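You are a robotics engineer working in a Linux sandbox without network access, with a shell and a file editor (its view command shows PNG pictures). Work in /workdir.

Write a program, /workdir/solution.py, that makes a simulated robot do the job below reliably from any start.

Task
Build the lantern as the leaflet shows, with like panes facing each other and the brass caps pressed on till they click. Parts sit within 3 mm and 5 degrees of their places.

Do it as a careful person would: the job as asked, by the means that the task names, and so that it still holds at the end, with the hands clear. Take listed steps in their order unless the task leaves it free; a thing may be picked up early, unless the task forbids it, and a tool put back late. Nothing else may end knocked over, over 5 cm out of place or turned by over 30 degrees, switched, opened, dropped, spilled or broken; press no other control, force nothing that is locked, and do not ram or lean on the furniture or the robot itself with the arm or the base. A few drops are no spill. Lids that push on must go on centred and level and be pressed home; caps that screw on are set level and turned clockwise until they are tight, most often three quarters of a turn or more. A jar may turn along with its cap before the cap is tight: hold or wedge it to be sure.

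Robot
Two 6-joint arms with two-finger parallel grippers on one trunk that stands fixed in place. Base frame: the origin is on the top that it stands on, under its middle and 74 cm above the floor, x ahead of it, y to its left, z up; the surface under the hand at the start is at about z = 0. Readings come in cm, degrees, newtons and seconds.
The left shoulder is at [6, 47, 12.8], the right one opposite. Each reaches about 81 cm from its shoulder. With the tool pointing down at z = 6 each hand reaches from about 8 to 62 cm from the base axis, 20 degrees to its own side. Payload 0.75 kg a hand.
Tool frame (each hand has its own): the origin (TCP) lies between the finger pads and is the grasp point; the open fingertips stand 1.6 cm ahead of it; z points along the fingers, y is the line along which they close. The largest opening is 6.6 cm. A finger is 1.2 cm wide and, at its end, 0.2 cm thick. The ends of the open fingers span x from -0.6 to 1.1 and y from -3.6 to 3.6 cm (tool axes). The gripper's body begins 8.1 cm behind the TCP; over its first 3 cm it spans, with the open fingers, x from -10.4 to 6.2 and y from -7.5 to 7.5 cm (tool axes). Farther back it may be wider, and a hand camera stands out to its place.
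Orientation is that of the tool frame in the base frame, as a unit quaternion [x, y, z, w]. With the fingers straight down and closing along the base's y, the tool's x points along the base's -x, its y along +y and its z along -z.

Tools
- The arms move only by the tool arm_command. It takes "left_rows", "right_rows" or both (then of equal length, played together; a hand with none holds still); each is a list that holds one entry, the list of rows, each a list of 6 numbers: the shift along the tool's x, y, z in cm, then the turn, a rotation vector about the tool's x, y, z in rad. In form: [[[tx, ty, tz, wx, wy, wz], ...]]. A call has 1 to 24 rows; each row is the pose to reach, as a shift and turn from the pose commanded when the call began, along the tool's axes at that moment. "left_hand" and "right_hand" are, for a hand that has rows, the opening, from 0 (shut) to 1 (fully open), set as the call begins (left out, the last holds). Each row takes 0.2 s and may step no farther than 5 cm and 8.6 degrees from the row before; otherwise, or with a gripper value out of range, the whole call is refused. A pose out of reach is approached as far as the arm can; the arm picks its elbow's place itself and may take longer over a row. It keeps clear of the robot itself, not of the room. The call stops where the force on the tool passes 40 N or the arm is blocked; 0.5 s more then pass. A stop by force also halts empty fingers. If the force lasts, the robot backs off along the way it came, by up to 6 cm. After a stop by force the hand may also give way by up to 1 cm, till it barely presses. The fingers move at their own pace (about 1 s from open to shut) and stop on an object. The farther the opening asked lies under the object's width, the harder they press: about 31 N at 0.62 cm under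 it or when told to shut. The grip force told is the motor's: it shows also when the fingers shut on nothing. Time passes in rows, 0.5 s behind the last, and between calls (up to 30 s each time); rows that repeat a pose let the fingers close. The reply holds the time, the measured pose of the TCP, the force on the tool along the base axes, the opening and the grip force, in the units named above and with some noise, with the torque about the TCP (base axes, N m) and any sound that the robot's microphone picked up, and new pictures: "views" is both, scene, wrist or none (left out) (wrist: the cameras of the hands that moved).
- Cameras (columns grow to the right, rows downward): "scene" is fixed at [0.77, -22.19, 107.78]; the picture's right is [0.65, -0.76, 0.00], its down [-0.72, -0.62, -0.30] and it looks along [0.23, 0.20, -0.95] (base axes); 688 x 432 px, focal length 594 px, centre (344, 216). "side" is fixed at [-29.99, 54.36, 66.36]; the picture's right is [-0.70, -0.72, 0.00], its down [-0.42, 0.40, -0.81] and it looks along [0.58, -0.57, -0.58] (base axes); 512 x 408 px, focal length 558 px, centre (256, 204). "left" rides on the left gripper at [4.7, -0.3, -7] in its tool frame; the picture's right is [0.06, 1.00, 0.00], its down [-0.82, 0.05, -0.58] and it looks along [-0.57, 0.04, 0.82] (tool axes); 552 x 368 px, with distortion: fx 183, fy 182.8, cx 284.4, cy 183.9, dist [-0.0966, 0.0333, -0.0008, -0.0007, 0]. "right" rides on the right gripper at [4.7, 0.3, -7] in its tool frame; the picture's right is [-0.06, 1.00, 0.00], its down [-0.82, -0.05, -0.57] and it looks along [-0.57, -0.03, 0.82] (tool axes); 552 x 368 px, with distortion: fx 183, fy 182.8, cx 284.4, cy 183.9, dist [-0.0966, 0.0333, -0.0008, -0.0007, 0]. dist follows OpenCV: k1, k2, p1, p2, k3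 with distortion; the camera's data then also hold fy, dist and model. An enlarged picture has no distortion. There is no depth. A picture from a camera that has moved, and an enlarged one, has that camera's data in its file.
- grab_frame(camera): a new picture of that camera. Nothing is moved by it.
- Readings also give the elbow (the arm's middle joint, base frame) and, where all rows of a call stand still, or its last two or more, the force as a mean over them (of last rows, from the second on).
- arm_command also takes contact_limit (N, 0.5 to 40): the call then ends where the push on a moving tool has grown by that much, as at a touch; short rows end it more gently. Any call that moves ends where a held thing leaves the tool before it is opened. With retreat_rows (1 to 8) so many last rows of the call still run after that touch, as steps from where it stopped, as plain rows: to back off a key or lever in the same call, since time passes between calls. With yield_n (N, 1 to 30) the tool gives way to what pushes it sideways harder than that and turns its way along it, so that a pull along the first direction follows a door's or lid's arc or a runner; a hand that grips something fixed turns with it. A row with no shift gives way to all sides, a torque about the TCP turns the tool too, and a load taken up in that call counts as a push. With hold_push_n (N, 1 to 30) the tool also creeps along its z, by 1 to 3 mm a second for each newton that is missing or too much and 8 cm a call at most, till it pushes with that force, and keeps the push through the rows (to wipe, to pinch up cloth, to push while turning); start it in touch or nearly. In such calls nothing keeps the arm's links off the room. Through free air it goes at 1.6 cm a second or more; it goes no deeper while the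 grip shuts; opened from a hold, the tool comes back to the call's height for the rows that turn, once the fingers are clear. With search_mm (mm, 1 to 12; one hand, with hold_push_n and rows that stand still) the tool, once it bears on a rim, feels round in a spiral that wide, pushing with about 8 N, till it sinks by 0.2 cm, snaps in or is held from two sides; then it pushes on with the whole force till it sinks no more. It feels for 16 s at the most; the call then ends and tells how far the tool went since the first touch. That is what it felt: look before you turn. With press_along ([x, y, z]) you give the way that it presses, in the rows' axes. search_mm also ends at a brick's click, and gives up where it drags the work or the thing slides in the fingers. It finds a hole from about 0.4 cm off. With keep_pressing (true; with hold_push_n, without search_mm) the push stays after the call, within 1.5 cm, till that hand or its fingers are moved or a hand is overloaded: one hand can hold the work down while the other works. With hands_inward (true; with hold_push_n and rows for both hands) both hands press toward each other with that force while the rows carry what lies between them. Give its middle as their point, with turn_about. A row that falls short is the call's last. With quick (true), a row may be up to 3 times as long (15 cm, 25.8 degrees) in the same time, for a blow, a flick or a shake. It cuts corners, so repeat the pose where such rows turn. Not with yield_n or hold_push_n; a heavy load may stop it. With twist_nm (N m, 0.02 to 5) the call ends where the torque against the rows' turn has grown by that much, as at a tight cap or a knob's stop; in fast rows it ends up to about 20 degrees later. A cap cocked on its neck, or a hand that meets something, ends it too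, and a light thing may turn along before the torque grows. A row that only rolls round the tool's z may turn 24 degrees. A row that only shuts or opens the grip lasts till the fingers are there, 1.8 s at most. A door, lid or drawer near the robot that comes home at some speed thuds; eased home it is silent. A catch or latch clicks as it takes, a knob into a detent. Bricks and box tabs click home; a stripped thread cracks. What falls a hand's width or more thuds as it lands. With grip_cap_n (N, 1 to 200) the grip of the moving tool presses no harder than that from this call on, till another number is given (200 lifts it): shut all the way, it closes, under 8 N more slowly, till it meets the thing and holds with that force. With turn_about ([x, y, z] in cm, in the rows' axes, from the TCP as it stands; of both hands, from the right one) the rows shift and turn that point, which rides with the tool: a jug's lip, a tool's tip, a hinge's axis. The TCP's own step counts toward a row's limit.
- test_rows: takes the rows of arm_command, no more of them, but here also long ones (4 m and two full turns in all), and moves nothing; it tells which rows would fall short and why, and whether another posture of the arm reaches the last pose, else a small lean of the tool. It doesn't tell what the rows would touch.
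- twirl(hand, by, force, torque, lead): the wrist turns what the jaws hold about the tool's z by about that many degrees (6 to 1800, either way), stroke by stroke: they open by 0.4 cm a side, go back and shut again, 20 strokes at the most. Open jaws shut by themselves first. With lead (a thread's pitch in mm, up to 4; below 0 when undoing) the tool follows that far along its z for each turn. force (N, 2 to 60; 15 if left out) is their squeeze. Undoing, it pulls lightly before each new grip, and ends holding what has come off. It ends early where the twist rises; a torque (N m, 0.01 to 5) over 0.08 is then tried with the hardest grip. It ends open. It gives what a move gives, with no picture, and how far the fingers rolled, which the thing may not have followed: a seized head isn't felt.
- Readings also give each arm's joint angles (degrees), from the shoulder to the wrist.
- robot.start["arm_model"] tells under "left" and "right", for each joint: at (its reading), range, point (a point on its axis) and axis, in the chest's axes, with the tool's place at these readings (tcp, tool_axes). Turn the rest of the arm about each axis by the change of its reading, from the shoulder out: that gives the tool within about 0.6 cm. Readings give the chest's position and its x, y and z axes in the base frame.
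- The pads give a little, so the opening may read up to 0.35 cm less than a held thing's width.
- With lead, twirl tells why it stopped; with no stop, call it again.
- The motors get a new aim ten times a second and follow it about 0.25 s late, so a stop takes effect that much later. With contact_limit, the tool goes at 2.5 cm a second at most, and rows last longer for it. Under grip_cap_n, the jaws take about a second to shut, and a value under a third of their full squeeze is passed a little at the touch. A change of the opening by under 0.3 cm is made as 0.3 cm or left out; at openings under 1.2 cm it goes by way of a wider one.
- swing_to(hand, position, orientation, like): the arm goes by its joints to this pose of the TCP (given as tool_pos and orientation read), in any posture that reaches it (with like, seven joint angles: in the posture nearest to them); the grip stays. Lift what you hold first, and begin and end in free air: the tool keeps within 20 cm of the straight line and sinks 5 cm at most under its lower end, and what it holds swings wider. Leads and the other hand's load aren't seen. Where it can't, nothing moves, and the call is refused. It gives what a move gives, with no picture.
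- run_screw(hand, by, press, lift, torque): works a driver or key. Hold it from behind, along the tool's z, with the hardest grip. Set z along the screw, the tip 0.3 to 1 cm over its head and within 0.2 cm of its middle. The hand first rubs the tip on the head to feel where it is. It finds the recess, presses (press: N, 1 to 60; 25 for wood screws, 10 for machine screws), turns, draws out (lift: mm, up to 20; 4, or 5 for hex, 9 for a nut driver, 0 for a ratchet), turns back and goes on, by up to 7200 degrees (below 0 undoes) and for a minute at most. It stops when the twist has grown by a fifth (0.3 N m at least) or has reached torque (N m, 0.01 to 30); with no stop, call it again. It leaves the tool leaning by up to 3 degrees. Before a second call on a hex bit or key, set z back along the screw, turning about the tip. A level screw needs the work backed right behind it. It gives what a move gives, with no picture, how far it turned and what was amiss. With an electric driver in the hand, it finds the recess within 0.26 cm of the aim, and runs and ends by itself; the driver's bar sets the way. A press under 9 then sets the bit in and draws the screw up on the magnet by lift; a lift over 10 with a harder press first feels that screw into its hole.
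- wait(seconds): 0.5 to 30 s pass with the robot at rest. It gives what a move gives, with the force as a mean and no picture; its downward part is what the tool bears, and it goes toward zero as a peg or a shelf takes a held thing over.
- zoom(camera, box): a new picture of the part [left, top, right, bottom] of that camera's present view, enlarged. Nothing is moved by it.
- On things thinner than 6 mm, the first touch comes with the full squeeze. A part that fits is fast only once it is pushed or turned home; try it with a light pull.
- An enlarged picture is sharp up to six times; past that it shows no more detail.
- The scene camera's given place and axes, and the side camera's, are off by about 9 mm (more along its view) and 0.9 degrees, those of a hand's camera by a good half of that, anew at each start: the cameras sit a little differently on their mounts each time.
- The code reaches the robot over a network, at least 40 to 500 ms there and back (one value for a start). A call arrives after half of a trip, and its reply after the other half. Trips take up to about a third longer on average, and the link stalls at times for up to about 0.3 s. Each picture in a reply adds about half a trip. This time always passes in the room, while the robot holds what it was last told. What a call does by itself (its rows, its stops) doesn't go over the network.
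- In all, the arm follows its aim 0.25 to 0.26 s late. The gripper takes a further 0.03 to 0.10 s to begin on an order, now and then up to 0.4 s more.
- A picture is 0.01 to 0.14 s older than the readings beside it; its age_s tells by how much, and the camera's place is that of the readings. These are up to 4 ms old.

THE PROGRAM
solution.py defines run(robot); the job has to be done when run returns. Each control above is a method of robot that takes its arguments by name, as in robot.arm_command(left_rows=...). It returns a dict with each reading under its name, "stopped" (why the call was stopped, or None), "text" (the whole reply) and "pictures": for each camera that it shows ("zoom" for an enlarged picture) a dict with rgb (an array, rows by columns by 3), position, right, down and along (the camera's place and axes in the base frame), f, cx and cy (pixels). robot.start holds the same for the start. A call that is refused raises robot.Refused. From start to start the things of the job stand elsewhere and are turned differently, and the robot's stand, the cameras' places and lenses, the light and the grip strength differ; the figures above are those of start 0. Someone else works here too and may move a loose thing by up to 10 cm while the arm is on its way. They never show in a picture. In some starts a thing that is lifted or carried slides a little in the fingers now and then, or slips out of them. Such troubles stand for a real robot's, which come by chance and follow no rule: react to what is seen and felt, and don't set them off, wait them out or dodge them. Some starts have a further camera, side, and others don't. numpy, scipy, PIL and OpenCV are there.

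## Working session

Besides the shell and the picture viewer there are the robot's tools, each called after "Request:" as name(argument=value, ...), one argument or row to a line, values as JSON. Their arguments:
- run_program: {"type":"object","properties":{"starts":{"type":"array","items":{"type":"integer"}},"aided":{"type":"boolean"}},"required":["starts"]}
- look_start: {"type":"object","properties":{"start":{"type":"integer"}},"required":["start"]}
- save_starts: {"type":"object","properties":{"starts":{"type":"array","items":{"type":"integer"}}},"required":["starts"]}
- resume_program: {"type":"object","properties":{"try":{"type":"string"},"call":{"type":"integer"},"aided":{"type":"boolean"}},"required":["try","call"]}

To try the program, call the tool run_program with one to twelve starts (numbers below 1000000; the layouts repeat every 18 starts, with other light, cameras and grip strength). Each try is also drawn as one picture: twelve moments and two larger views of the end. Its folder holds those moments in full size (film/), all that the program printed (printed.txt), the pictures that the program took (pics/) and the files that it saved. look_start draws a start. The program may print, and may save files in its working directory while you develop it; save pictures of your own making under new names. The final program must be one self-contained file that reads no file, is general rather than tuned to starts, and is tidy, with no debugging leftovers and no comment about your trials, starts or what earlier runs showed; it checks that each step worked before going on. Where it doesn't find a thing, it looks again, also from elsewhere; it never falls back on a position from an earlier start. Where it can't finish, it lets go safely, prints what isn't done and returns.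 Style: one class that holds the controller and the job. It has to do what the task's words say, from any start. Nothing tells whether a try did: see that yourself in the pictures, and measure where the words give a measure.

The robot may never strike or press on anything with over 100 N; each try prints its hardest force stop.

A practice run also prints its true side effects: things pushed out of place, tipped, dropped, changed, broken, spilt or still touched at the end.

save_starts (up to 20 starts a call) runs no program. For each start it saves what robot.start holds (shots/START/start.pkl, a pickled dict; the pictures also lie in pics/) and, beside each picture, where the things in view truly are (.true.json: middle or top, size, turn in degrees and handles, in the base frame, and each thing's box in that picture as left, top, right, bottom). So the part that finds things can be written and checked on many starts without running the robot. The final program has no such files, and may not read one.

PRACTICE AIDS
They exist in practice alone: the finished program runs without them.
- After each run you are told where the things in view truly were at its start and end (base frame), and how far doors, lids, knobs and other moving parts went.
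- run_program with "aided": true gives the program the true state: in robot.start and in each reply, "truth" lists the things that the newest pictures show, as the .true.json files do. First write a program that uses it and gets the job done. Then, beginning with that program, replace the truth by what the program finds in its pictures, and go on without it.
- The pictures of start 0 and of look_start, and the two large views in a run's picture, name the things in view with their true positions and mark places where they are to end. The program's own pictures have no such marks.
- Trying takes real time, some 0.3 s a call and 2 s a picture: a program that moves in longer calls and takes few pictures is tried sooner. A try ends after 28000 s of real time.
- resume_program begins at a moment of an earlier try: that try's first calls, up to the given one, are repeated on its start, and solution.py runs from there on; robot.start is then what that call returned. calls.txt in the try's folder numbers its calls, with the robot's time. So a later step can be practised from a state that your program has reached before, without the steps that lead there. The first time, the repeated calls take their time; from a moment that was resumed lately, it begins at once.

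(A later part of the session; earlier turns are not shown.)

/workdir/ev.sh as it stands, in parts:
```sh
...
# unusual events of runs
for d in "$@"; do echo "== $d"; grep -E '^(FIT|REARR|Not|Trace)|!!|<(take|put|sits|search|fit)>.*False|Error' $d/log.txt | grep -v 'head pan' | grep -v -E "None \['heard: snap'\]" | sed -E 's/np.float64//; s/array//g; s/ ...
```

Request:
run_program(
  starts=[289,290,291,292,293,294,297,301,304,305,307,315],
)

```text
start 289: the program ran to its end; ended at 1142 s after 593 calls; force stops 0; side effects: none; picture: runs/048_start289/film.png
truly, at the start (base frame, cm): battery candle middle [9.3, -13.3, 3.0], turned -14.0 degrees; grooved post middle [37.0, 33.0, 8.8], turned -90.0 degrees; grooved post middle [37.0, 26.5, 8.8], turned -90.0 degrees; grooved post middle [37.0, 20.0, 8.8], turned -90.0 degrees; grooved post middle [37.0, 13.5, 8.8], turned -90.0 degrees; orange resin pane middle [36.0, -19.5, 6.6], turned 0.0 degrees; teal resin pane middle [36.0, -25.7, 6.6], turned 0.0 degrees; orange resin pane middle [36.0, -31.9, 6.6], turned 0.0 degrees; teal resin pane middle [36.0, -38.1, 6.6], turned 0.0 degrees; lantern top frame middle [23.0, 25.0, 3.0], turned -90.0 degrees; lantern lid middle [23.7, -19.0, 3.5], turned 32.0 degrees; brass cap middle [37.4, -45.2, 1.0], turned -5.0 degrees; brass cap middle [14.3, -4.9, 2.4], turned -22.0 degrees; brass cap middle [28.4, 7.9, 2.4], turned 81.0 degrees; brass cap middle [15.6, -27.4, 2.4], turned 86.0 degrees; lantern base middle [28.5, -3.0, 2.9], turned -90.0 degrees
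truly, at the end (base frame, cm): battery candle middle [28.5, -2.9, 5.5], turned 1.0 degrees; grooved post middle [23.5, 2.1, 9.8], turned -90.0 degrees; grooved post middle [33.5, 2.0, 9.8], turned 180.0 degrees; grooved post middle [33.5, -8.0, 9.8], turned 90.0 degrees; grooved post middle [23.5, -8.0, 9.8], turned 0.0 degrees; orange resin pane middle [28.4, 2.0, 9.4], turned 0.0 degrees; orange resin pane middle [28.4, -7.9, 9.4], turned 0.0 degrees; teal resin pane middle [23.5, -2.9, 9.4], turned 90.0 degrees; lantern top frame middle [28.5, -3.0, 15.4], turned 90.0 degrees; lantern lid middle [28.5, -2.9, 17.4], turned -59.0 degrees; brass cap middle [33.5, -8.0, 17.1], turned 58.0 degrees; brass cap middle [23.5, 2.1, 17.1], turned 82.0 degrees; brass cap middle [33.5, 2.0, 17.1], turned 96.0 degrees; brass cap middle [23.5, -8.0, 17.1], turned 74.0 degrees; red t-shirt middle [56.7, 37.7, 3.1], its own corners (two of the hem, then the upper outer ends) [[64.5, 38.4, 0.1], [57.3, 37.4, 0.1], [51.6, 47.8, 0.1], [62.1, 30.2, 0.1]], the middle of its top edge [48.3, 40.1, 0.5], 20% lying open; teal pen blank middle [60.5, 59.0, 1.0], turned 90.0 degrees
['The lantern is built.'] snaps 4 cpu 159

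start 290: the program ran to its end; ended at 952 s after 581 calls; force stops 0; side effects: none; picture: runs/048_start290/film.png
truly, at the start (base frame, cm): battery candle middle [25.6, -19.0, 4.5], turned 174.0 degrees; grooved post middle [42.0, 28.0, 8.8], turned -90.0 degrees; grooved post middle [42.0, 21.5, 8.8], turned -90.0 degrees; grooved post middle [42.0, 15.0, 8.8], turned -90.0 degrees; grooved post middle [42.0, 8.5, 8.8], turned -90.0 degrees; orange resin pane middle [41.0, -24.5, 6.6], turned 0.0 degrees; teal resin pane middle [41.0, -30.7, 6.6], turned 0.0 degrees; orange resin pane middle [41.0, -36.9, 6.6], turned 0.0 degrees; teal resin pane middle [41.0, -43.1, 6.6], turned 0.0 degrees; lantern top frame middle [28.0, 20.0, 3.0], turned -90.0 degrees; lantern lid middle [20.3, -38.4, 3.5], turned 41.0 degrees; brass cap middle [14.7, -1.4, 1.0], turned 13.0 degrees; brass cap middle [30.1, -34.3, 2.4], turned 71.0 degrees; brass cap middle [50.9, -35.5, 1.0], turned -23.0 degrees; brass cap middle [43.7, -18.6, 2.4], turned 43.0 degrees; lantern base middle [33.5, -8.0, 2.9], turned -90.0 degrees
truly, at the end (base frame, cm): battery candle middle [33.5, -8.0, 5.5], turned 171.0 degrees; grooved post middle [38.5, -13.0, 9.8], turned 89.0 degrees; grooved post middle [28.5, -3.0, 9.8], turned -91.0 degrees; grooved post middle [38.5, -3.0, 9.8], turned 180.0 degrees; grooved post middle [28.5, -13.0, 9.8], turned 0.0 degrees; orange resin pane middle [33.5, -3.0, 9.4], turned 0.0 degrees; teal resin pane middle [38.5, -8.0, 9.4], turned 90.0 degrees; orange resin pane middle [33.5, -13.0, 9.4], turned 0.0 degrees; teal resin pane middle [28.5, -8.0, 9.4], turned 90.0 degrees; lantern top frame middle [33.5, -7.9, 15.4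], turned 90.0 degrees; lantern lid middle [33.5, -8.0, 17.4], turned -23.0 degrees; brass cap middle [38.5, -13.0, 17.1], turned 73.0 degrees; brass cap middle [28.5, -3.0, 17.1], turned 108.0 degrees; brass cap middle [28.5, -13.0, 17.1], turned 175.0 degrees; brass cap middle [38.5, -3.0, 17.1], turned -96.0 degrees; red t-shirt middle [61.8, 32.7, 3.1], its own corners (two of the hem, then the upper outer ends) [[69.5, 33.4, 0.1], [62.3, 32.4, 0.1], [56.7, 42.8, 0.1], [67.2, 25.2, 0.1]], the middle of its top edge [53.3, 35.1, 0.5], 20% lying open
['The lantern is built.'] snaps 4 cpu 145

start 291: the program ran to its end; ended at 994 s after 570 calls; force stops 0; side effects: none; picture: runs/048_start291/film.png
truly, at the start (base frame, cm): battery candle middle [15.1, -25.4, 3.0], turned 6.0 degrees; grooved post middle [42.0, 28.0, 8.8], turned -90.0 degrees; grooved post middle [42.0, 21.5, 8.8], turned -90.0 degrees; grooved post middle [42.0, 15.0, 8.8], turned -90.0 degrees; grooved post middle [42.0, 8.5, 8.8], turned -90.0 degrees; orange resin pane middle [41.0, -24.5, 6.6], turned 0.0 degrees; teal resin pane middle [41.0, -30.7, 6.6], turned 0.0 degrees; orange resin pane middle [41.0, -36.9, 6.6], turned 0.0 degrees; teal resin pane middle [41.0, -43.1, 6.6], turned 0.0 degrees; lantern top frame middle [28.0, 20.0, 3.0], turned -90.0 degrees; lantern lid middle [23.5, -35.4, 3.5], turned -80.0 degrees; brass cap middle [47.3, -17.1, 2.4], turned 148.0 degrees; brass cap middle [42.9, -53.4, 0.9], turned -2.0 degrees; brass cap middle [21.8, -8.3, 2.4], turned 104.0 degrees; brass cap middle [50.2, -33.7, 1.0], turned -104.0 degrees; lantern base middle [33.5, -8.0, 2.9], turned -90.0 degrees
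truly, at the end (base frame, cm): battery candle middle [33.6, -7.9, 5.5], turned 38.0 degrees; grooved post middle [38.6, -12.9, 9.8], turned 90.0 degrees; grooved post middle [28.5, -3.0, 9.8], turned -90.0 degrees; grooved post middle [38.5, -2.9, 9.8], turned -180.0 degrees; grooved post middle [28.5, -13.0, 9.8], turned 1.0 degrees; orange resin pane middle [33.6, -3.0, 9.4], turned 0.0 degrees; teal resin pane middle [38.6, -7.9, 9.4], turned 90.0 degrees; orange resin pane middle [33.6, -12.9, 9.4], turned 0.0 degrees; teal resin pane middle [28.5, -7.9, 9.4], turned 90.0 degrees; lantern top frame middle [33.5, -7.9, 15.4], turned -180.0 degrees; lantern lid middle [33.5, -7.9, 17.4], turned 36.0 degrees; brass cap middle [38.6, -12.9, 17.1], turned -40.0 degrees; brass cap middle [28.5, -3.0, 17.1], turned -23.0 degrees; brass cap middle [38.5, -2.9, 17.1], turned 133.0 degrees; brass cap middle [28.5, -13.0, 17.1], turned -58.0 degrees; red t-shirt middle [61.7, 32.7, 3.1], its own corners (two of the hem, then the upper outer ends) [[69.5, 33.4, 0.1], [62.3, 32.4, 0.1], [56.7, 42.8, 0.1], [67.1, 25.2, 0.1]], the middle of its top edge [53.3, 35.1, 0.5], 20% lying open
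['The lantern is built.'] snaps 4 cpu 157

start 292: the program ran to its end; ended at 1181 s after 709 calls; force stops 0; side effects: none; picture: runs/048_start292/film.png
truly, at the start (base frame, cm): battery candle middle [28.6, 13.2, 4.4], turned 110.0 degrees; grooved post middle [37.0, 33.0, 8.8], turned -90.0 degrees; grooved post middle [37.0, 26.5, 8.8], turned -90.0 degrees; grooved post middle [37.0, 20.0, 8.8], turned -90.0 degrees; grooved post middle [37.0, 13.5, 8.8], turned -90.0 degrees; orange resin pane middle [36.0, -19.5, 6.6], turned 0.0 degrees; teal resin pane middle [36.0, -25.7, 6.6], turned 0.0 degrees; orange resin pane middle [36.0, -31.9, 6.6], turned 0.0 degrees; teal resin pane middle [36.0, -38.1, 6.6], turned 0.0 degrees; lantern top frame middle [23.0, 25.0, 3.0], turned -90.0 degrees; lantern lid middle [19.4, -29.5, 3.5], turned -6.0 degrees; brass cap middle [39.8, -3.5, 2.4], turned -162.0 degrees; brass cap middle [12.6, -27.1, 1.0], turned -61.0 degrees; brass cap middle [26.7, -40.1, 2.4], turned 89.0 degrees; brass cap middle [44.5, -41.8, 1.0], turned 26.0 degrees; lantern base middle [28.5, -3.0, 2.9], turned -90.0 degrees
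truly, at the end (base frame, cm): battery candle middle [28.5, -3.0, 5.5], turned -86.0 degrees; grooved post middle [23.5, 2.0, 9.8], turned -90.0 degrees; grooved post middle [33.5, 2.0, 9.8], turned -180.0 degrees; grooved post middle [33.5, -8.0, 9.8], turned 90.0 degrees; grooved post middle [23.5, -8.0, 9.8], turned 0.0 degrees; orange resin pane middle [28.6, 2.0, 9.4], turned 0.0 degrees; teal resin pane middle [33.5, -3.0, 9.4], turned 90.0 degrees; orange resin pane middle [28.6, -8.0, 9.4], turned 0.0 degrees; teal resin pane middle [23.5, -3.0, 9.4], turned 90.0 degrees; lantern top frame middle [28.6, -3.0, 15.4], turned 90.0 degrees; lantern lid middle [28.7, -3.1, 17.4], turned 31.0 degrees; brass cap middle [33.5, -8.0, 17.1], turned -103.0 degrees; brass cap middle [23.5, 2.0, 17.1], turned -108.0 degrees; brass cap middle [23.5, -8.0, 17.1], turned 104.0 degrees; brass cap middle [33.5, 2.0, 17.1], turned -112.0 degrees; red t-shirt middle [56.7, 37.7, 3.1], its own corners (two of the hem, then the upper outer ends) [[64.5, 38.4, 0.1], [57.3, 37.4, 0.1], [51.6, 47.8, 0.1], [62.1, 30.2, 0.1]], the middle of its top edge [48.3, 40.1, 0.5], 20% lying open
['The lantern is built.'] snaps 4 cpu 233

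start 293: the program ran to its end; ended at 344 s after 102 calls; force stops 0; side effects: none; picture: runs/048_start293/film.png
truly, at the start (base frame, cm): battery candle middle [8.0, -6.5, 2.0], turned -95.0 degrees; grooved post middle [37.0, 33.0, 8.8], turned -90.0 degrees; grooved post middle [37.0, 26.5, 8.8], turned -90.0 degrees; grooved post middle [37.0, 20.0, 8.8], turned -90.0 degrees; grooved post middle [37.0, 13.5, 8.8], turned -90.0 degrees; orange resin pane middle [36.0, -19.5, 6.6], turned 0.0 degrees; teal resin pane middle [36.0, -25.7, 6.6], turned 0.0 degrees; orange resin pane middle [36.0, -31.9, 6.6], turned 0.0 degrees; teal resin pane middle [36.0, -38.1, 6.6], turned 0.0 degrees; lantern top frame middle [23.0, 25.0, 3.0], turned -90.0 degrees; lantern lid middle [12.0, -26.9, 2.9], turned -174.0 degrees; brass cap middle [29.5, 11.5, 2.4], turned -91.0 degrees; brass cap middle [23.2, -26.8, 2.4], turned 150.0 degrees; brass cap middle [39.0, 4.0, 2.4], turned -52.0 degrees; brass cap middle [18.2, -5.8, 2.5], turned -21.0 degrees; lantern base middle [28.5, -3.0, 2.9], turned -90.0 degrees
truly, at the end (base frame, cm): battery candle middle [-0.3, -7.3, 2.0], turned -68.0 degrees; grooved post middle [37.0, 33.0, 8.8], turned -90.0 degrees; grooved post middle [37.0, 26.5, 8.8], turned -90.0 degrees; grooved post middle [37.0, 20.0, 8.8], turned -90.0 degrees; grooved post middle [37.0, 13.5, 8.8], turned -90.0 degrees; orange resin pane middle [36.0, -19.5, 6.6], turned 0.0 degrees; teal resin pane middle [36.0, -25.7, 6.6], turned 0.0 degrees; orange resin pane middle [36.0, -31.9, 6.6], turned 0.0 degrees; teal resin pane middle [36.0, -38.1, 6.6], turned 0.0 degrees; lantern top frame middle [23.0, 25.0, 3.0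], turned -90.0 degrees; lantern lid middle [12.0, -26.9, 2.9], turned -174.0 degrees; brass cap middle [29.5, 11.5, 2.4], turned -91.0 degrees; brass cap middle [23.2, -26.8, 2.4], turned 150.0 degrees; brass cap middle [39.0, 4.0, 2.4], turned -52.0 degrees; brass cap middle [18.2, -5.8, 2.5], turned -21.0 degrees; red t-shirt middle [56.7, 37.7, 3.1], its own corners (two of the hem, then the upper outer ends) [[64.5, 38.4, 0.1], [57.3, 37.4, 0.1], [51.6, 47.8, 0.1], [62.1, 30.2, 0.1]], the middle of its top edge [48.3, 40.1, 0.5], 20% lying open
['Not done: set the candle in the base, stand the posts, slide in the panes, lay the top frame on, press the caps on, put the lid on.'] snaps 0 cpu 156

start 294: the program ran to its end; ended at 1067 s after 592 calls; force stops 0; side effects: none; picture: runs/048_start294/film.png
truly, at the start (base frame, cm): battery candle middle [28.3, 6.3, 4.4], turned 30.0 degrees; grooved post middle [42.0, 28.0, 8.8], turned -90.0 degrees; grooved post middle [42.0, 21.5, 8.8], turned -90.0 degrees; grooved post middle [42.0, 15.0, 8.8], turned -90.0 degrees; grooved post middle [42.0, 8.5, 8.8], turned -90.0 degrees; orange resin pane middle [41.0, -24.5, 6.6], turned 0.0 degrees; teal resin pane middle [41.0, -30.7, 6.6], turned 0.0 degrees; orange resin pane middle [41.0, -36.9, 6.6], turned 0.0 degrees; teal resin pane middle [41.0, -43.1, 6.6], turned 0.0 degrees; lantern top frame middle [28.0, 20.0, 3.0], turned -90.0 degrees; lantern lid middle [28.9, -39.8, 3.5], turned -56.0 degrees; brass cap middle [47.6, -39.4, 2.4], turned -97.0 degrees; brass cap middle [17.4, -5.2, 1.0], turned -121.0 degrees; brass cap middle [44.4, -5.0, 2.4], turned 99.0 degrees; brass cap middle [23.0, -13.3, 2.4], turned 17.0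 degrees; lantern base middle [33.5, -8.0, 2.9], turned -90.0 degrees
truly, at the end (base frame, cm): battery candle middle [33.5, -8.0, 5.5], turned 148.0 degrees; grooved post middle [38.5, -13.0, 9.8], turned 90.0 degrees; grooved post middle [28.5, -3.0, 9.8], turned -90.0 degrees; grooved post middle [38.5, -3.0, 9.8], turned 180.0 degrees; grooved post middle [28.5, -13.0, 9.8], turned 0.0 degrees; orange resin pane middle [33.6, -2.9, 9.4], turned 0.0 degrees; teal resin pane middle [38.5, -7.9, 9.4], turned 90.0 degrees; orange resin pane middle [33.6, -13.0, 9.4], turned 0.0 degrees; teal resin pane middle [28.5, -7.9, 9.4], turned 90.0 degrees; lantern top frame middle [33.5, -8.0, 15.4], turned 90.0 degrees; lantern lid middle [33.5, -8.0, 17.4], turned -31.0 degrees; brass cap middle [38.5, -13.0, 17.1], turned 13.0 degrees; brass cap middle [28.5, -3.0, 17.1], turned -179.0 degrees; brass cap middle [28.5, -13.0, 17.1], turned -49.0 degrees; brass cap middle [38.5, -2.9, 17.1], turned 110.0 degrees; red t-shirt middle [61.8, 32.7, 3.1], its own corners (two of the hem, then the upper outer ends) [[69.5, 33.4, 0.1], [62.3, 32.4, 0.1], [56.7, 42.8, 0.1], [67.2, 25.2, 0.1]], the middle of its top edge [53.3, 35.1, 0.5], 20% lying open
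['The lantern is built.'] snaps 4 cpu 176

start 297: the program ran to its end; ended at 996 s after 537 calls; force stops 0; side effects: none; picture: runs/048_start297/film.png
truly, at the start (base frame, cm): battery candle middle [10.1, 3.4, 3.0], turned -49.0 degrees; grooved post middle [37.0, 33.0, 8.8], turned -90.0 degrees; grooved post middle [37.0, 26.5, 8.8], turned -90.0 degrees; grooved post middle [37.0, 20.0, 8.8], turned -90.0 degrees; grooved post middle [37.0, 13.5, 8.8], turned -90.0 degrees; orange resin pane middle [36.0, -19.5, 6.6], turned 0.0 degrees; teal resin pane middle [36.0, -25.7, 6.6], turned 0.0 degrees; orange resin pane middle [36.0, -31.9, 6.6], turned 0.0 degrees; teal resin pane middle [36.0, -38.1, 6.6], turned 0.0 degrees; lantern top frame middle [23.0, 25.0, 3.0], turned -90.0 degrees; lantern lid middle [24.5, -37.9, 3.5], turned -144.0 degrees; brass cap middle [22.0, -22.6, 2.4], turned 14.0 degrees; brass cap middle [12.2, -17.5, 1.0], turned -13.0 degrees; brass cap middle [18.0, -0.9, 2.4], turned 6.0 degrees; brass cap middle [36.2, -44.8, 1.0], turned 125.0 degrees; lantern base middle [28.5, -3.0, 2.9], turned -90.0 degrees
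truly, at the end (base frame, cm): battery candle middle [28.5, -2.9, 5.5], turned -32.0 degrees; grooved post middle [23.5, 2.0, 9.8], turned -90.0 degrees; grooved post middle [33.5, 2.0, 9.8], turned 180.0 degrees; grooved post middle [33.5, -8.0, 9.8], turned 90.0 degrees; grooved post middle [23.5, -8.0, 9.8], turned 0.0 degrees; orange resin pane middle [28.4, 2.0, 9.4], turned 0.0 degrees; teal resin pane middle [33.5, -3.0, 9.4], turned 90.0 degrees; orange resin pane middle [28.5, -7.9, 9.4], turned 0.0 degrees; teal resin pane middle [23.5, -3.0, 9.4], turned 90.0 degrees; lantern top frame middle [28.4, -2.9, 15.4], turned 90.0 degrees; lantern lid middle [28.5, -2.9, 17.4], turned -110.0 degrees; brass cap middle [33.5, -8.0, 17.1], turned -26.0 degrees; brass cap middle [23.5, -8.0, 17.1], turned -164.0 degrees; brass cap middle [33.5, 2.0, 17.1], turned -26.0 degrees; brass cap middle [23.5, 2.0, 17.1], turned 166.0 degrees; red t-shirt middle [56.7, 37.7, 3.1], its own corners (two of the hem, then the upper outer ends) [[64.5, 38.4, 0.1], [57.3, 37.4, 0.1], [51.6, 47.8, 0.1], [62.1, 30.2, 0.1]], the middle of its top edge [48.3, 40.1, 0.5], 20% lying open
['The lantern is built.'] snaps 4 cpu 140

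start 301: the program ran to its end; ended at 1027 s after 629 calls; force stops 0; side effects: none; picture: runs/048_start301/film.png
truly, at the start (base frame, cm): battery candle middle [15.1, -7.8, 3.0], turned -64.0 degrees; grooved post middle [42.0, 28.0, 8.8], turned -90.0 degrees; grooved post middle [42.0, 21.5, 8.8], turned -90.0 degrees; grooved post middle [42.0, 15.0, 8.8], turned -90.0 degrees; grooved post middle [42.0, 8.5, 8.8], turned -90.0 degrees; orange resin pane middle [41.0, -24.5, 6.6], turned 0.0 degrees; teal resin pane middle [41.0, -30.7, 6.6], turned 0.0 degrees; orange resin pane middle [41.0, -36.9, 6.6], turned 0.0 degrees; teal resin pane middle [41.0, -43.1, 6.6], turned 0.0 degrees; lantern top frame middle [28.0, 20.0, 3.0], turned -90.0 degrees; lantern lid middle [26.1, -43.4, 3.5], turned -106.0 degrees; brass cap middle [26.3, 4.7, 2.4], turned 80.0 degrees; brass cap middle [23.7, -6.6, 2.5], turned -40.0 degrees; brass cap middle [13.5, -32.0, 0.9], turned 86.0 degrees; brass cap middle [50.0, -44.5, 1.0], turned -168.0 degrees; lantern base middle [33.5, -8.0, 2.9], turned -90.0 degrees
truly, at the end (base frame, cm): battery candle middle [33.5, -7.9, 5.5], turned -40.0 degrees; grooved post middle [38.5, -13.0, 9.8], turned 90.0 degrees; grooved post middle [28.5, -13.0, 9.8], turned -1.0 degrees; grooved post middle [28.5, -3.0, 9.8], turned -90.0 degrees; grooved post middle [38.5, -3.0, 9.8], turned -180.0 degrees; orange resin pane middle [33.5, -3.0, 9.4], turned 0.0 degrees; teal resin pane middle [38.5, -8.0, 9.4], turned 90.0 degrees; orange resin pane middle [33.6, -12.9, 9.4], turned 0.0 degrees; teal resin pane middle [28.5, -8.0, 9.4], turned 90.0 degrees; lantern top frame middle [33.5, -7.9, 15.4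], turned 90.0 degrees; lantern lid middle [33.4, -7.9, 17.4], turned -136.0 degrees; brass cap middle [28.5, -2.9, 17.2], turned 92.0 degrees; brass cap middle [38.5, -13.0, 17.1], turned -23.0 degrees; brass cap middle [38.5, -3.0, 17.1], turned 10.0 degrees; brass cap middle [28.5, -13.0, 17.1], turned 54.0 degrees; red t-shirt middle [61.8, 32.7, 3.1], its own corners (two of the hem, then the upper outer ends) [[69.5, 33.4, 0.1], [62.3, 32.4, 0.1], [56.7, 42.8, 0.1], [67.2, 25.2, 0.1]], the middle of its top edge [53.3, 35.1, 0.5], 20% lying open
['The lantern is built.'] snaps 4 cpu 177

start 304: the program ran to its end; ended at 1078 s after 585 calls; force stops 0; side effects: none; picture: runs/048_start304/film.png
truly, at the start (base frame, cm): battery candle middle [30.2, -21.1, 4.4], turned -48.0 degrees; grooved post middle [47.0, 33.0, 8.8], turned -90.0 degrees; grooved post middle [47.0, 26.5, 8.8], turned -90.0 degrees; grooved post middle [47.0, 20.0, 8.8], turned -90.0 degrees; grooved post middle [47.0, 13.5, 8.8], turned -90.0 degrees; orange resin pane middle [46.0, -19.5, 6.6], turned 0.0 degrees; teal resin pane middle [46.0, -25.7, 6.6], turned 0.0 degrees; orange resin pane middle [46.0, -31.9, 6.6], turned 0.0 degrees; teal resin pane middle [46.0, -38.1, 6.6], turned 0.0 degrees; lantern top frame middle [33.0, 25.0, 3.0], turned -90.0 degrees; lantern lid middle [22.9, -37.8, 3.2], turned -103.0 degrees; brass cap middle [24.4, -20.9, 2.4], turned 78.0 degrees; brass cap middle [49.5, -48.5, 0.9], turned 1.0 degrees; brass cap middle [28.5, -3.6, 2.5], turned -45.0 degrees; brass cap middle [41.5, 10.1, 2.4], turned -42.0 degrees; lantern base middle [38.5, -3.0, 2.9], turned -90.0 degrees
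truly, at the end (base frame, cm): battery candle middle [38.5, -3.0, 5.5], turned -78.0 degrees; grooved post middle [43.5, -8.0, 9.8], turned 90.0 degrees; grooved post middle [33.5, -8.0, 9.8], turned 0.0 degrees; grooved post middle [33.5, 2.0, 9.8], turned -90.0 degrees; grooved post middle [43.5, 2.0, 9.8], turned -180.0 degrees; orange resin pane middle [38.6, 2.0, 9.4], turned 0.0 degrees; teal resin pane middle [43.5, -2.9, 9.4], turned 90.0 degrees; orange resin pane middle [38.5, -7.9, 9.4], turned 0.0 degrees; teal resin pane middle [33.6, -3.0, 9.4], turned 90.0 degrees; lantern top frame middle [38.5, -2.9, 15.4], turned -90.0 degrees; lantern lid middle [38.6, -2.9, 17.4], turned 48.0 degrees; brass cap middle [33.5, -8.0, 17.1], turned -162.0 degrees; brass cap middle [43.5, 2.0, 17.1], turned 87.0 degrees; brass cap middle [43.5, -8.0, 17.1], turned 59.0 degrees; brass cap middle [33.5, 2.0, 17.1], turned 73.0 degrees; red t-shirt middle [66.7, 37.7, 3.1], its own corners (two of the hem, then the upper outer ends) [[74.5, 38.4, 0.1], [67.3, 37.4, 0.1], [61.6, 47.8, 0.1], [72.1, 30.2, 0.1]], the middle of its top edge [58.3, 40.1, 0.5], 20% lying open
['The lantern is built.'] snaps 4 cpu 165

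start 305: the program ran to its end; ended at 1302 s after 725 calls; force stops 0; side effects: none; picture: runs/048_start305/film.png
truly, at the start (base frame, cm): battery candle middle [53.0, 17.0, 2.0], turned 93.0 degrees; grooved post middle [42.0, 28.0, 8.8], turned -90.0 degrees; grooved post middle [42.0, 21.5, 8.8], turned -90.0 degrees; grooved post middle [42.0, 15.0, 8.8], turned -90.0 degrees; grooved post middle [42.0, 8.5, 8.8], turned -90.0 degrees; orange resin pane middle [41.0, -24.5, 6.6], turned 0.0 degrees; teal resin pane middle [41.0, -30.7, 6.6], turned 0.0 degrees; orange resin pane middle [41.0, -36.9, 6.6], turned 0.0 degrees; teal resin pane middle [41.0, -43.1, 6.6], turned 0.0 degrees; lantern top frame middle [28.0, 20.0, 3.0], turned -90.0 degrees; lantern lid middle [23.5, -44.0, 3.5], turned 167.0 degrees; brass cap middle [47.4, -4.8, 2.4], turned 162.0 degrees; brass cap middle [28.9, 2.2, 2.5], turned 88.0 degrees; brass cap middle [18.0, -28.0, 0.9], turned -89.0 degrees; brass cap middle [44.7, -11.9, 2.4], turned 14.0 degrees; lantern base middle [33.5, -8.0, 2.9], turned -90.0 degrees
truly, at the end (base frame, cm): battery candle middle [33.6, -8.0, 5.5], turned 151.0 degrees; grooved post middle [38.5, -13.0, 9.8], turned 90.0 degrees; grooved post middle [28.5, -3.0, 9.8], turned -90.0 degrees; grooved post middle [38.5, -3.0, 9.8], turned 180.0 degrees; grooved post middle [28.5, -13.0, 9.8], turned 0.0 degrees; orange resin pane middle [33.5, -3.0, 9.4], turned -1.0 degrees; teal resin pane middle [38.6, -8.0, 9.4], turned 90.0 degrees; orange resin pane middle [33.5, -13.0, 9.4], turned 0.0 degrees; teal resin pane middle [28.6, -7.9, 9.4], turned 90.0 degrees; lantern top frame middle [33.5, -8.0, 15.4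], turned 90.0 degrees; lantern lid middle [33.4, -8.0, 17.4], turned -170.0 degrees; brass cap middle [28.5, -13.0, 17.1], turned 108.0 degrees; brass cap middle [38.5, -3.0, 17.1], turned 88.0 degrees; brass cap middle [38.5, -13.0, 17.1], turned -170.0 degrees; brass cap middle [28.5, -3.0, 17.1], turned 9.0 degrees; red t-shirt middle [61.8, 32.7, 3.1], its own corners (two of the hem, then the upper outer ends) [[69.5, 33.4, 0.1], [62.3, 32.4, 0.1], [56.7, 42.8, 0.1], [67.2, 25.2, 0.1]], the middle of its top edge [53.3, 35.1, 0.5], 20% lying open
['The lantern is built.'] snaps 4 cpu 250

start 307: the program ran to its end; ended at 1247 s after 641 calls; force stops 0; side effects: none; picture: runs/048_start307/film.png
truly, at the start (base frame, cm): battery candle middle [9.3, -13.3, 3.0], turned -14.0 degrees; grooved post middle [37.0, 33.0, 8.8], turned -90.0 degrees; grooved post middle [37.0, 26.5, 8.8], turned -90.0 degrees; grooved post middle [37.0, 20.0, 8.8], turned -90.0 degrees; grooved post middle [37.0, 13.5, 8.8], turned -90.0 degrees; orange resin pane middle [36.0, -19.5, 6.6], turned 0.0 degrees; teal resin pane middle [36.0, -25.7, 6.6], turned 0.0 degrees; orange resin pane middle [36.0, -31.9, 6.6], turned 0.0 degrees; teal resin pane middle [36.0, -38.1, 6.6], turned 0.0 degrees; lantern top frame middle [23.0, 25.0, 3.0], turned -90.0 degrees; lantern lid middle [23.7, -19.0, 3.5], turned 32.0 degrees; brass cap middle [37.4, -45.2, 1.0], turned -5.0 degrees; brass cap middle [14.3, -4.9, 2.4], turned -22.0 degrees; brass cap middle [28.4, 7.9, 2.4], turned 81.0 degrees; brass cap middle [15.6, -27.4, 2.4], turned 86.0 degrees; lantern base middle [28.5, -3.0, 2.9], turned -90.0 degrees
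truly, at the end (base frame, cm): battery candle middle [28.4, -3.0, 5.5], turned 3.0 degrees; grooved post middle [23.5, 2.0, 9.8], turned -90.0 degrees; grooved post middle [33.5, 2.1, 9.8], turned -180.0 degrees; grooved post middle [33.6, -7.9, 9.8], turned 90.0 degrees; grooved post middle [23.5, -8.0, 9.8], turned 0.0 degrees; orange resin pane middle [28.5, 2.0, 9.4], turned 1.0 degrees; teal resin pane middle [33.5, -2.9, 9.4], turned 90.0 degrees; orange resin pane middle [28.5, -8.0, 9.4], turned 0.0 degrees; teal resin pane middle [23.5, -3.0, 9.4], turned 90.0 degrees; lantern top frame middle [28.5, -3.0, 15.4], turned 90.0 degrees; lantern lid middle [28.6, -2.9, 17.4], turned 46.0 degrees; brass cap middle [23.5, -8.0, 17.1], turned 77.0 degrees; brass cap middle [23.5, 2.0, 17.1], turned 94.0 degrees; brass cap middle [33.5, 2.1, 17.1], turned -143.0 degrees; brass cap middle [33.6, -7.9, 17.1], turned 43.0 degrees; red t-shirt middle [56.8, 37.7, 3.1], its own corners (two of the hem, then the upper outer ends) [[64.5, 38.4, 0.1], [57.3, 37.4, 0.1], [51.7, 47.8, 0.1], [62.2, 30.2, 0.1]], the middle of its top edge [48.3, 40.1, 0.5], 20% lying open
['The lantern is built.'] snaps 4 cpu 175

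start 315: the program ran to its end; ended at 1088 s after 618 calls; force stops 0; side effects: none; picture: runs/048_start315/film.png
truly, at the start (base frame, cm): battery candle middle [10.1, 3.4, 3.0], turned -49.0 degrees; grooved post middle [37.0, 33.0, 8.8], turned -90.0 degrees; grooved post middle [37.0, 26.5, 8.8], turned -90.0 degrees; grooved post middle [37.0, 20.0, 8.8], turned -90.0 degrees; grooved post middle [37.0, 13.5, 8.8], turned -90.0 degrees; orange resin pane middle [36.0, -19.5, 6.6], turned 0.0 degrees; teal resin pane middle [36.0, -25.7, 6.6], turned 0.0 degrees; orange resin pane middle [36.0, -31.9, 6.6], turned 0.0 degrees; teal resin pane middle [36.0, -38.1, 6.6], turned 0.0 degrees; lantern top frame middle [23.0, 25.0, 3.0], turned -90.0 degrees; lantern lid middle [24.5, -37.9, 3.5], turned -144.0 degrees; brass cap middle [22.0, -22.6, 2.4], turned 14.0 degrees; brass cap middle [12.2, -17.5, 1.0], turned -13.0 degrees; brass cap middle [18.0, -0.9, 2.4], turned 6.0 degrees; brass cap middle [36.2, -44.8, 1.0], turned 125.0 degrees; lantern base middle [28.5, -3.0, 2.9], turned -90.0 degrees
truly, at the end (base frame, cm): battery candle middle [28.6, -2.9, 5.5], turned -32.0 degrees; grooved post middle [23.5, 2.0, 9.8], turned -90.0 degrees; grooved post middle [33.5, 2.1, 9.8], turned 180.0 degrees; grooved post middle [33.5, -8.0, 9.8], turned 90.0 degrees; grooved post middle [23.5, -8.0, 9.8], turned 1.0 degrees; orange resin pane middle [28.5, 2.0, 9.4], turned 0.0 degrees; teal resin pane middle [33.6, -2.9, 9.4], turned 90.0 degrees; orange resin pane middle [28.6, -8.0, 9.4], turned 0.0 degrees; teal resin pane middle [23.5, -3.0, 9.4], turned 90.0 degrees; lantern top frame middle [28.5, -2.9, 15.4], turned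 90.0 degrees; lantern lid middle [28.5, -2.9, 17.4], turned -120.0 degrees; brass cap middle [23.5, 2.0, 17.1], turned -18.0 degrees; brass cap middle [33.5, -8.0, 17.1], turned 111.0 degrees; brass cap middle [33.5, 2.1, 17.1], turned -16.0 degrees; brass cap middle [23.5, -8.0, 17.1], turned -130.0 degrees; red t-shirt middle [56.7, 37.7, 3.1], its own corners (two of the hem, then the upper outer ends) [[64.5, 38.4, 0.1], [57.3, 37.4, 0.1], [51.6, 47.8, 0.1], [62.1, 30.2, 0.1]], the middle of its top edge [48.3, 40.1, 0.5], 20% lying open
['The lantern is built.'] snaps 4 cpu 165
```

```bash
cd /workdir; n=$(grep -n "^FIT candle" runs/048_start293/log.txt | head -1 | cut -d: -f1); sed -n "$((n-3)),\$p" runs/048_start293/log.txt | sed -E 's/np.float64//; s/array//g; s/ +/ /g' | cut -c1-150 | head -70; grep -h "sits pane" runs/048_start289/log.txt; grep -c "WAY OUT" runs/048_*/log.txt
```

```text
 <examine> t=149..160 cpu 2.5 -> True
 <search> t=149..160 cpu 2.6 -> True
STATE 63 t=160
FIT candle [-17.57 -3.72 2.03] None
REARRANGE candle [-17.57 -3.72 2.03] [-6. 16. 3.4] [-1. 0. 0.] left 2.16 [-0.05 -1. 0. ]
 <travel> t=160..200 cpu 0.2 -> True
 [59] t=200 left 0.50/269 d0.05 | candle 0.11/85 [ 0.66 -0.28 0.01 0.12 1.54 0.47]
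 inspect candle 0.11 0.00
The candle is no longer where it was seen.
 <take> t=160..200 cpu 0.5 -> False
 <post_hand> t=200..200 cpu 0.7 -> False
 <post_hand> t=200..206 cpu 0.3 -> True
 [60] t=206 side 0.81/113 d0.14 left 0.73/232 d0.10 | 
 likeliest candle 1 score 0.10 tint 0.00 [-19.52 -3. 2.32] [-1. 0.03 0.03] ['side', 'left']
 likeliest candle 1 score 0.10 tint 0.00 [-19.44 -3. 2.41] [-1. 0.06 -0.02] ['side', 'left']
 <examine> t=200..206 cpu 1.7 -> False
 <travel> t=206..215 cpu 0.1 -> True
 <travel> t=215..217 cpu 0.0 -> True
 [63] t=217 scene 0.68/982 d0.22 | 
 [64] t=217 scene 0.67/1116 d0.24 | 
 [65] t=217 scene 0.67/1270 d0.18 | 
 [66] t=217 side 0.68/973 d0.05 | 
 [67] t=217 side 0.67/1237 d0.04 | 
 [68] t=217 side 0.69/1177 d0.09 | 
 <post_hand> t=217..229 cpu 0.4 -> True
 [69] t=229 scene 0.83/48 d0.12 side 0.84/13 d0.01 right 0.54/32 d0.02 | 
 likeliest candle 13 score 0.91 tint 0.90 [-28.88 -4.41 1.96] [-0.92 -0.38 0.03] ['scene', 'side', 'right']
 likeliest candle 1 score 0.90 tint 0.90 [-28.88 -4.39 1.96] [-0.92 -0.38 0.03] ['scene', 'side', 'right']
 <examine> t=217..229 cpu 1.7 -> True
 <search> t=200..229 cpu 5.0 -> True
FIT candle [-26.15 -3.26 1.87] None
The candle is not in its place yet.
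 <post_hand> t=229..229 cpu 0.2 -> True
 [72] t=229 scene 0.00/0 d0.00 side 0.84/4 d0.01 right 0.00/0 d0.00 | 
 likeliest candle 1 score 0.96 tint 0.91 [-28.83 -4.44 2.01] [-0.92 -0.38 0.03] ['scene', 'side', 'right']
 likeliest candle 1 score 0.97 tint 0.91 [-28.82 -4.44 2.03] [-0.92 -0.38 0.03] ['scene', 'side', 'right']
 <examine> t=229..229 cpu 0.8 -> True
 <search> t=229..229 cpu 0.8 -> True
FIT candle [-26.09 -3.31 1.95] None
The candle is not in its place yet.
 <post_hand> t=229..229 cpu 0.2 -> True
 [75] t=229 scene 0.00/0 d0.00 side 0.83/4 d0.01 right 0.00/0 d0.00 | 
 likeliest candle 1 score 0.95 tint 0.91 [-28.83 -4.44 2.02] [-0.92 -0.38 0.03] ['scene', 'side', 'right']
 likeliest candle 1 score 0.97 tint 0.91 [-28.83 -4.44 2.01] [-0.92 -0.38 0.03] ['scene', 'side', 'right']
 <examine> t=229..229 cpu 0.8 -> True
 <search> t=229..229 cpu 0.8 -> True
FIT candle [-26.11 -3.31 1.93] None
The candle is not in its place yet.
 <post_hand> t=229..229 cpu 0.3 -> True
 [78] t=229 scene 0.00/0 d0.00 side 0.83/4 d0.01 right 0.00/0 d0.00 | 
 likeliest candle 1 score 0.97 tint 0.91 [-28.84 -4.45 2. ] [-0.92 -0.38 0.03] ['scene', 'side', 'right']
 likeliest candle 1 score 0.97 tint 0.91 [-28.84 -4.45 2. ] [-0.92 -0.38 0.03] ['scene', 'side', 'right']
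 <examine> t=229..229 cpu 1.1 -> True
 <search> t=229..229 cpu 1.1 -> True
FIT candle [-26.12 -3.32 1.92] None
The candle is not in its place yet.
 <post_hand> t=229..229 cpu 0.2 -> True
 [81] t=229 scene 0.00/0 d0.00 side 0.83/4 d0.01 right 0.00/0 d0.00 | 
 likeliest candle 1 score 0.98 tint 0.91 [-28.84 -4.45 2.01] [-0.92 -0.38 0.03] ['scene', 'side', 'right']
 likeliest candle 1 score 0.97 tint 0.91 [-28.84 -4.45 2.01] [-0.92 -0.38 0.03] ['scene', 'side', 'right']
 <examine> t=229..229 cpu 1.0 -> True
 <search> t=229..229 cpu 1.0 -> True
FIT candle [-26.11 -3.32 1.93] None
The candle is not in its place yet.
 <post_hand> t=229..229 cpu 0.2 -> True
 [84] t=229 scene 0.00/0 d0.00 side 0.83/4 d0.01 right 0.00/0 d0.00 | 
 likeliest candle 1 score 0.97 tint 0.91 [-28.83 -4.45 2.03] [-0.92 -0.38 0.03] ['scene', 'side', 'right']
 likeliest candle 1 score 0.97 tint 0.91 [-28.83 -4.45 2.03] [-0.92 -0.38 0.03] ['scene', 'side', 'right']
 <examine> t=229..229 cpu 0.8 -> True
 <search> t=229..229 cpu 0.8 -> True
   sits pane 0.46 [-0.    0.06  0.04 -0.52  0.56 -1.48]
   sits pane 0.66 [ 0.    0.   -0.16  0.04  0.07  0.01]
   sits pane 0.54 [ 0.03 -0.01 -0.23  0.17  0.12 -0.05]
   sits pane 0.72 [-0.01  0.01 -0.15  0.15  0.04 -0.12]
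runs/048_start289/log.txt:1
runs/048_start290/log.txt:0
runs/048_start291/log.txt:0
runs/048_start292/log.txt:0
runs/048_start293/log.txt:0
runs/048_start294/log.txt:0
runs/048_start297/log.txt:4
runs/048_start301/log.txt:0
runs/048_start304/log.txt:0
runs/048_start305/log.txt:0
runs/048_start307/log.txt:2
runs/048_start315/log.txt:2
```

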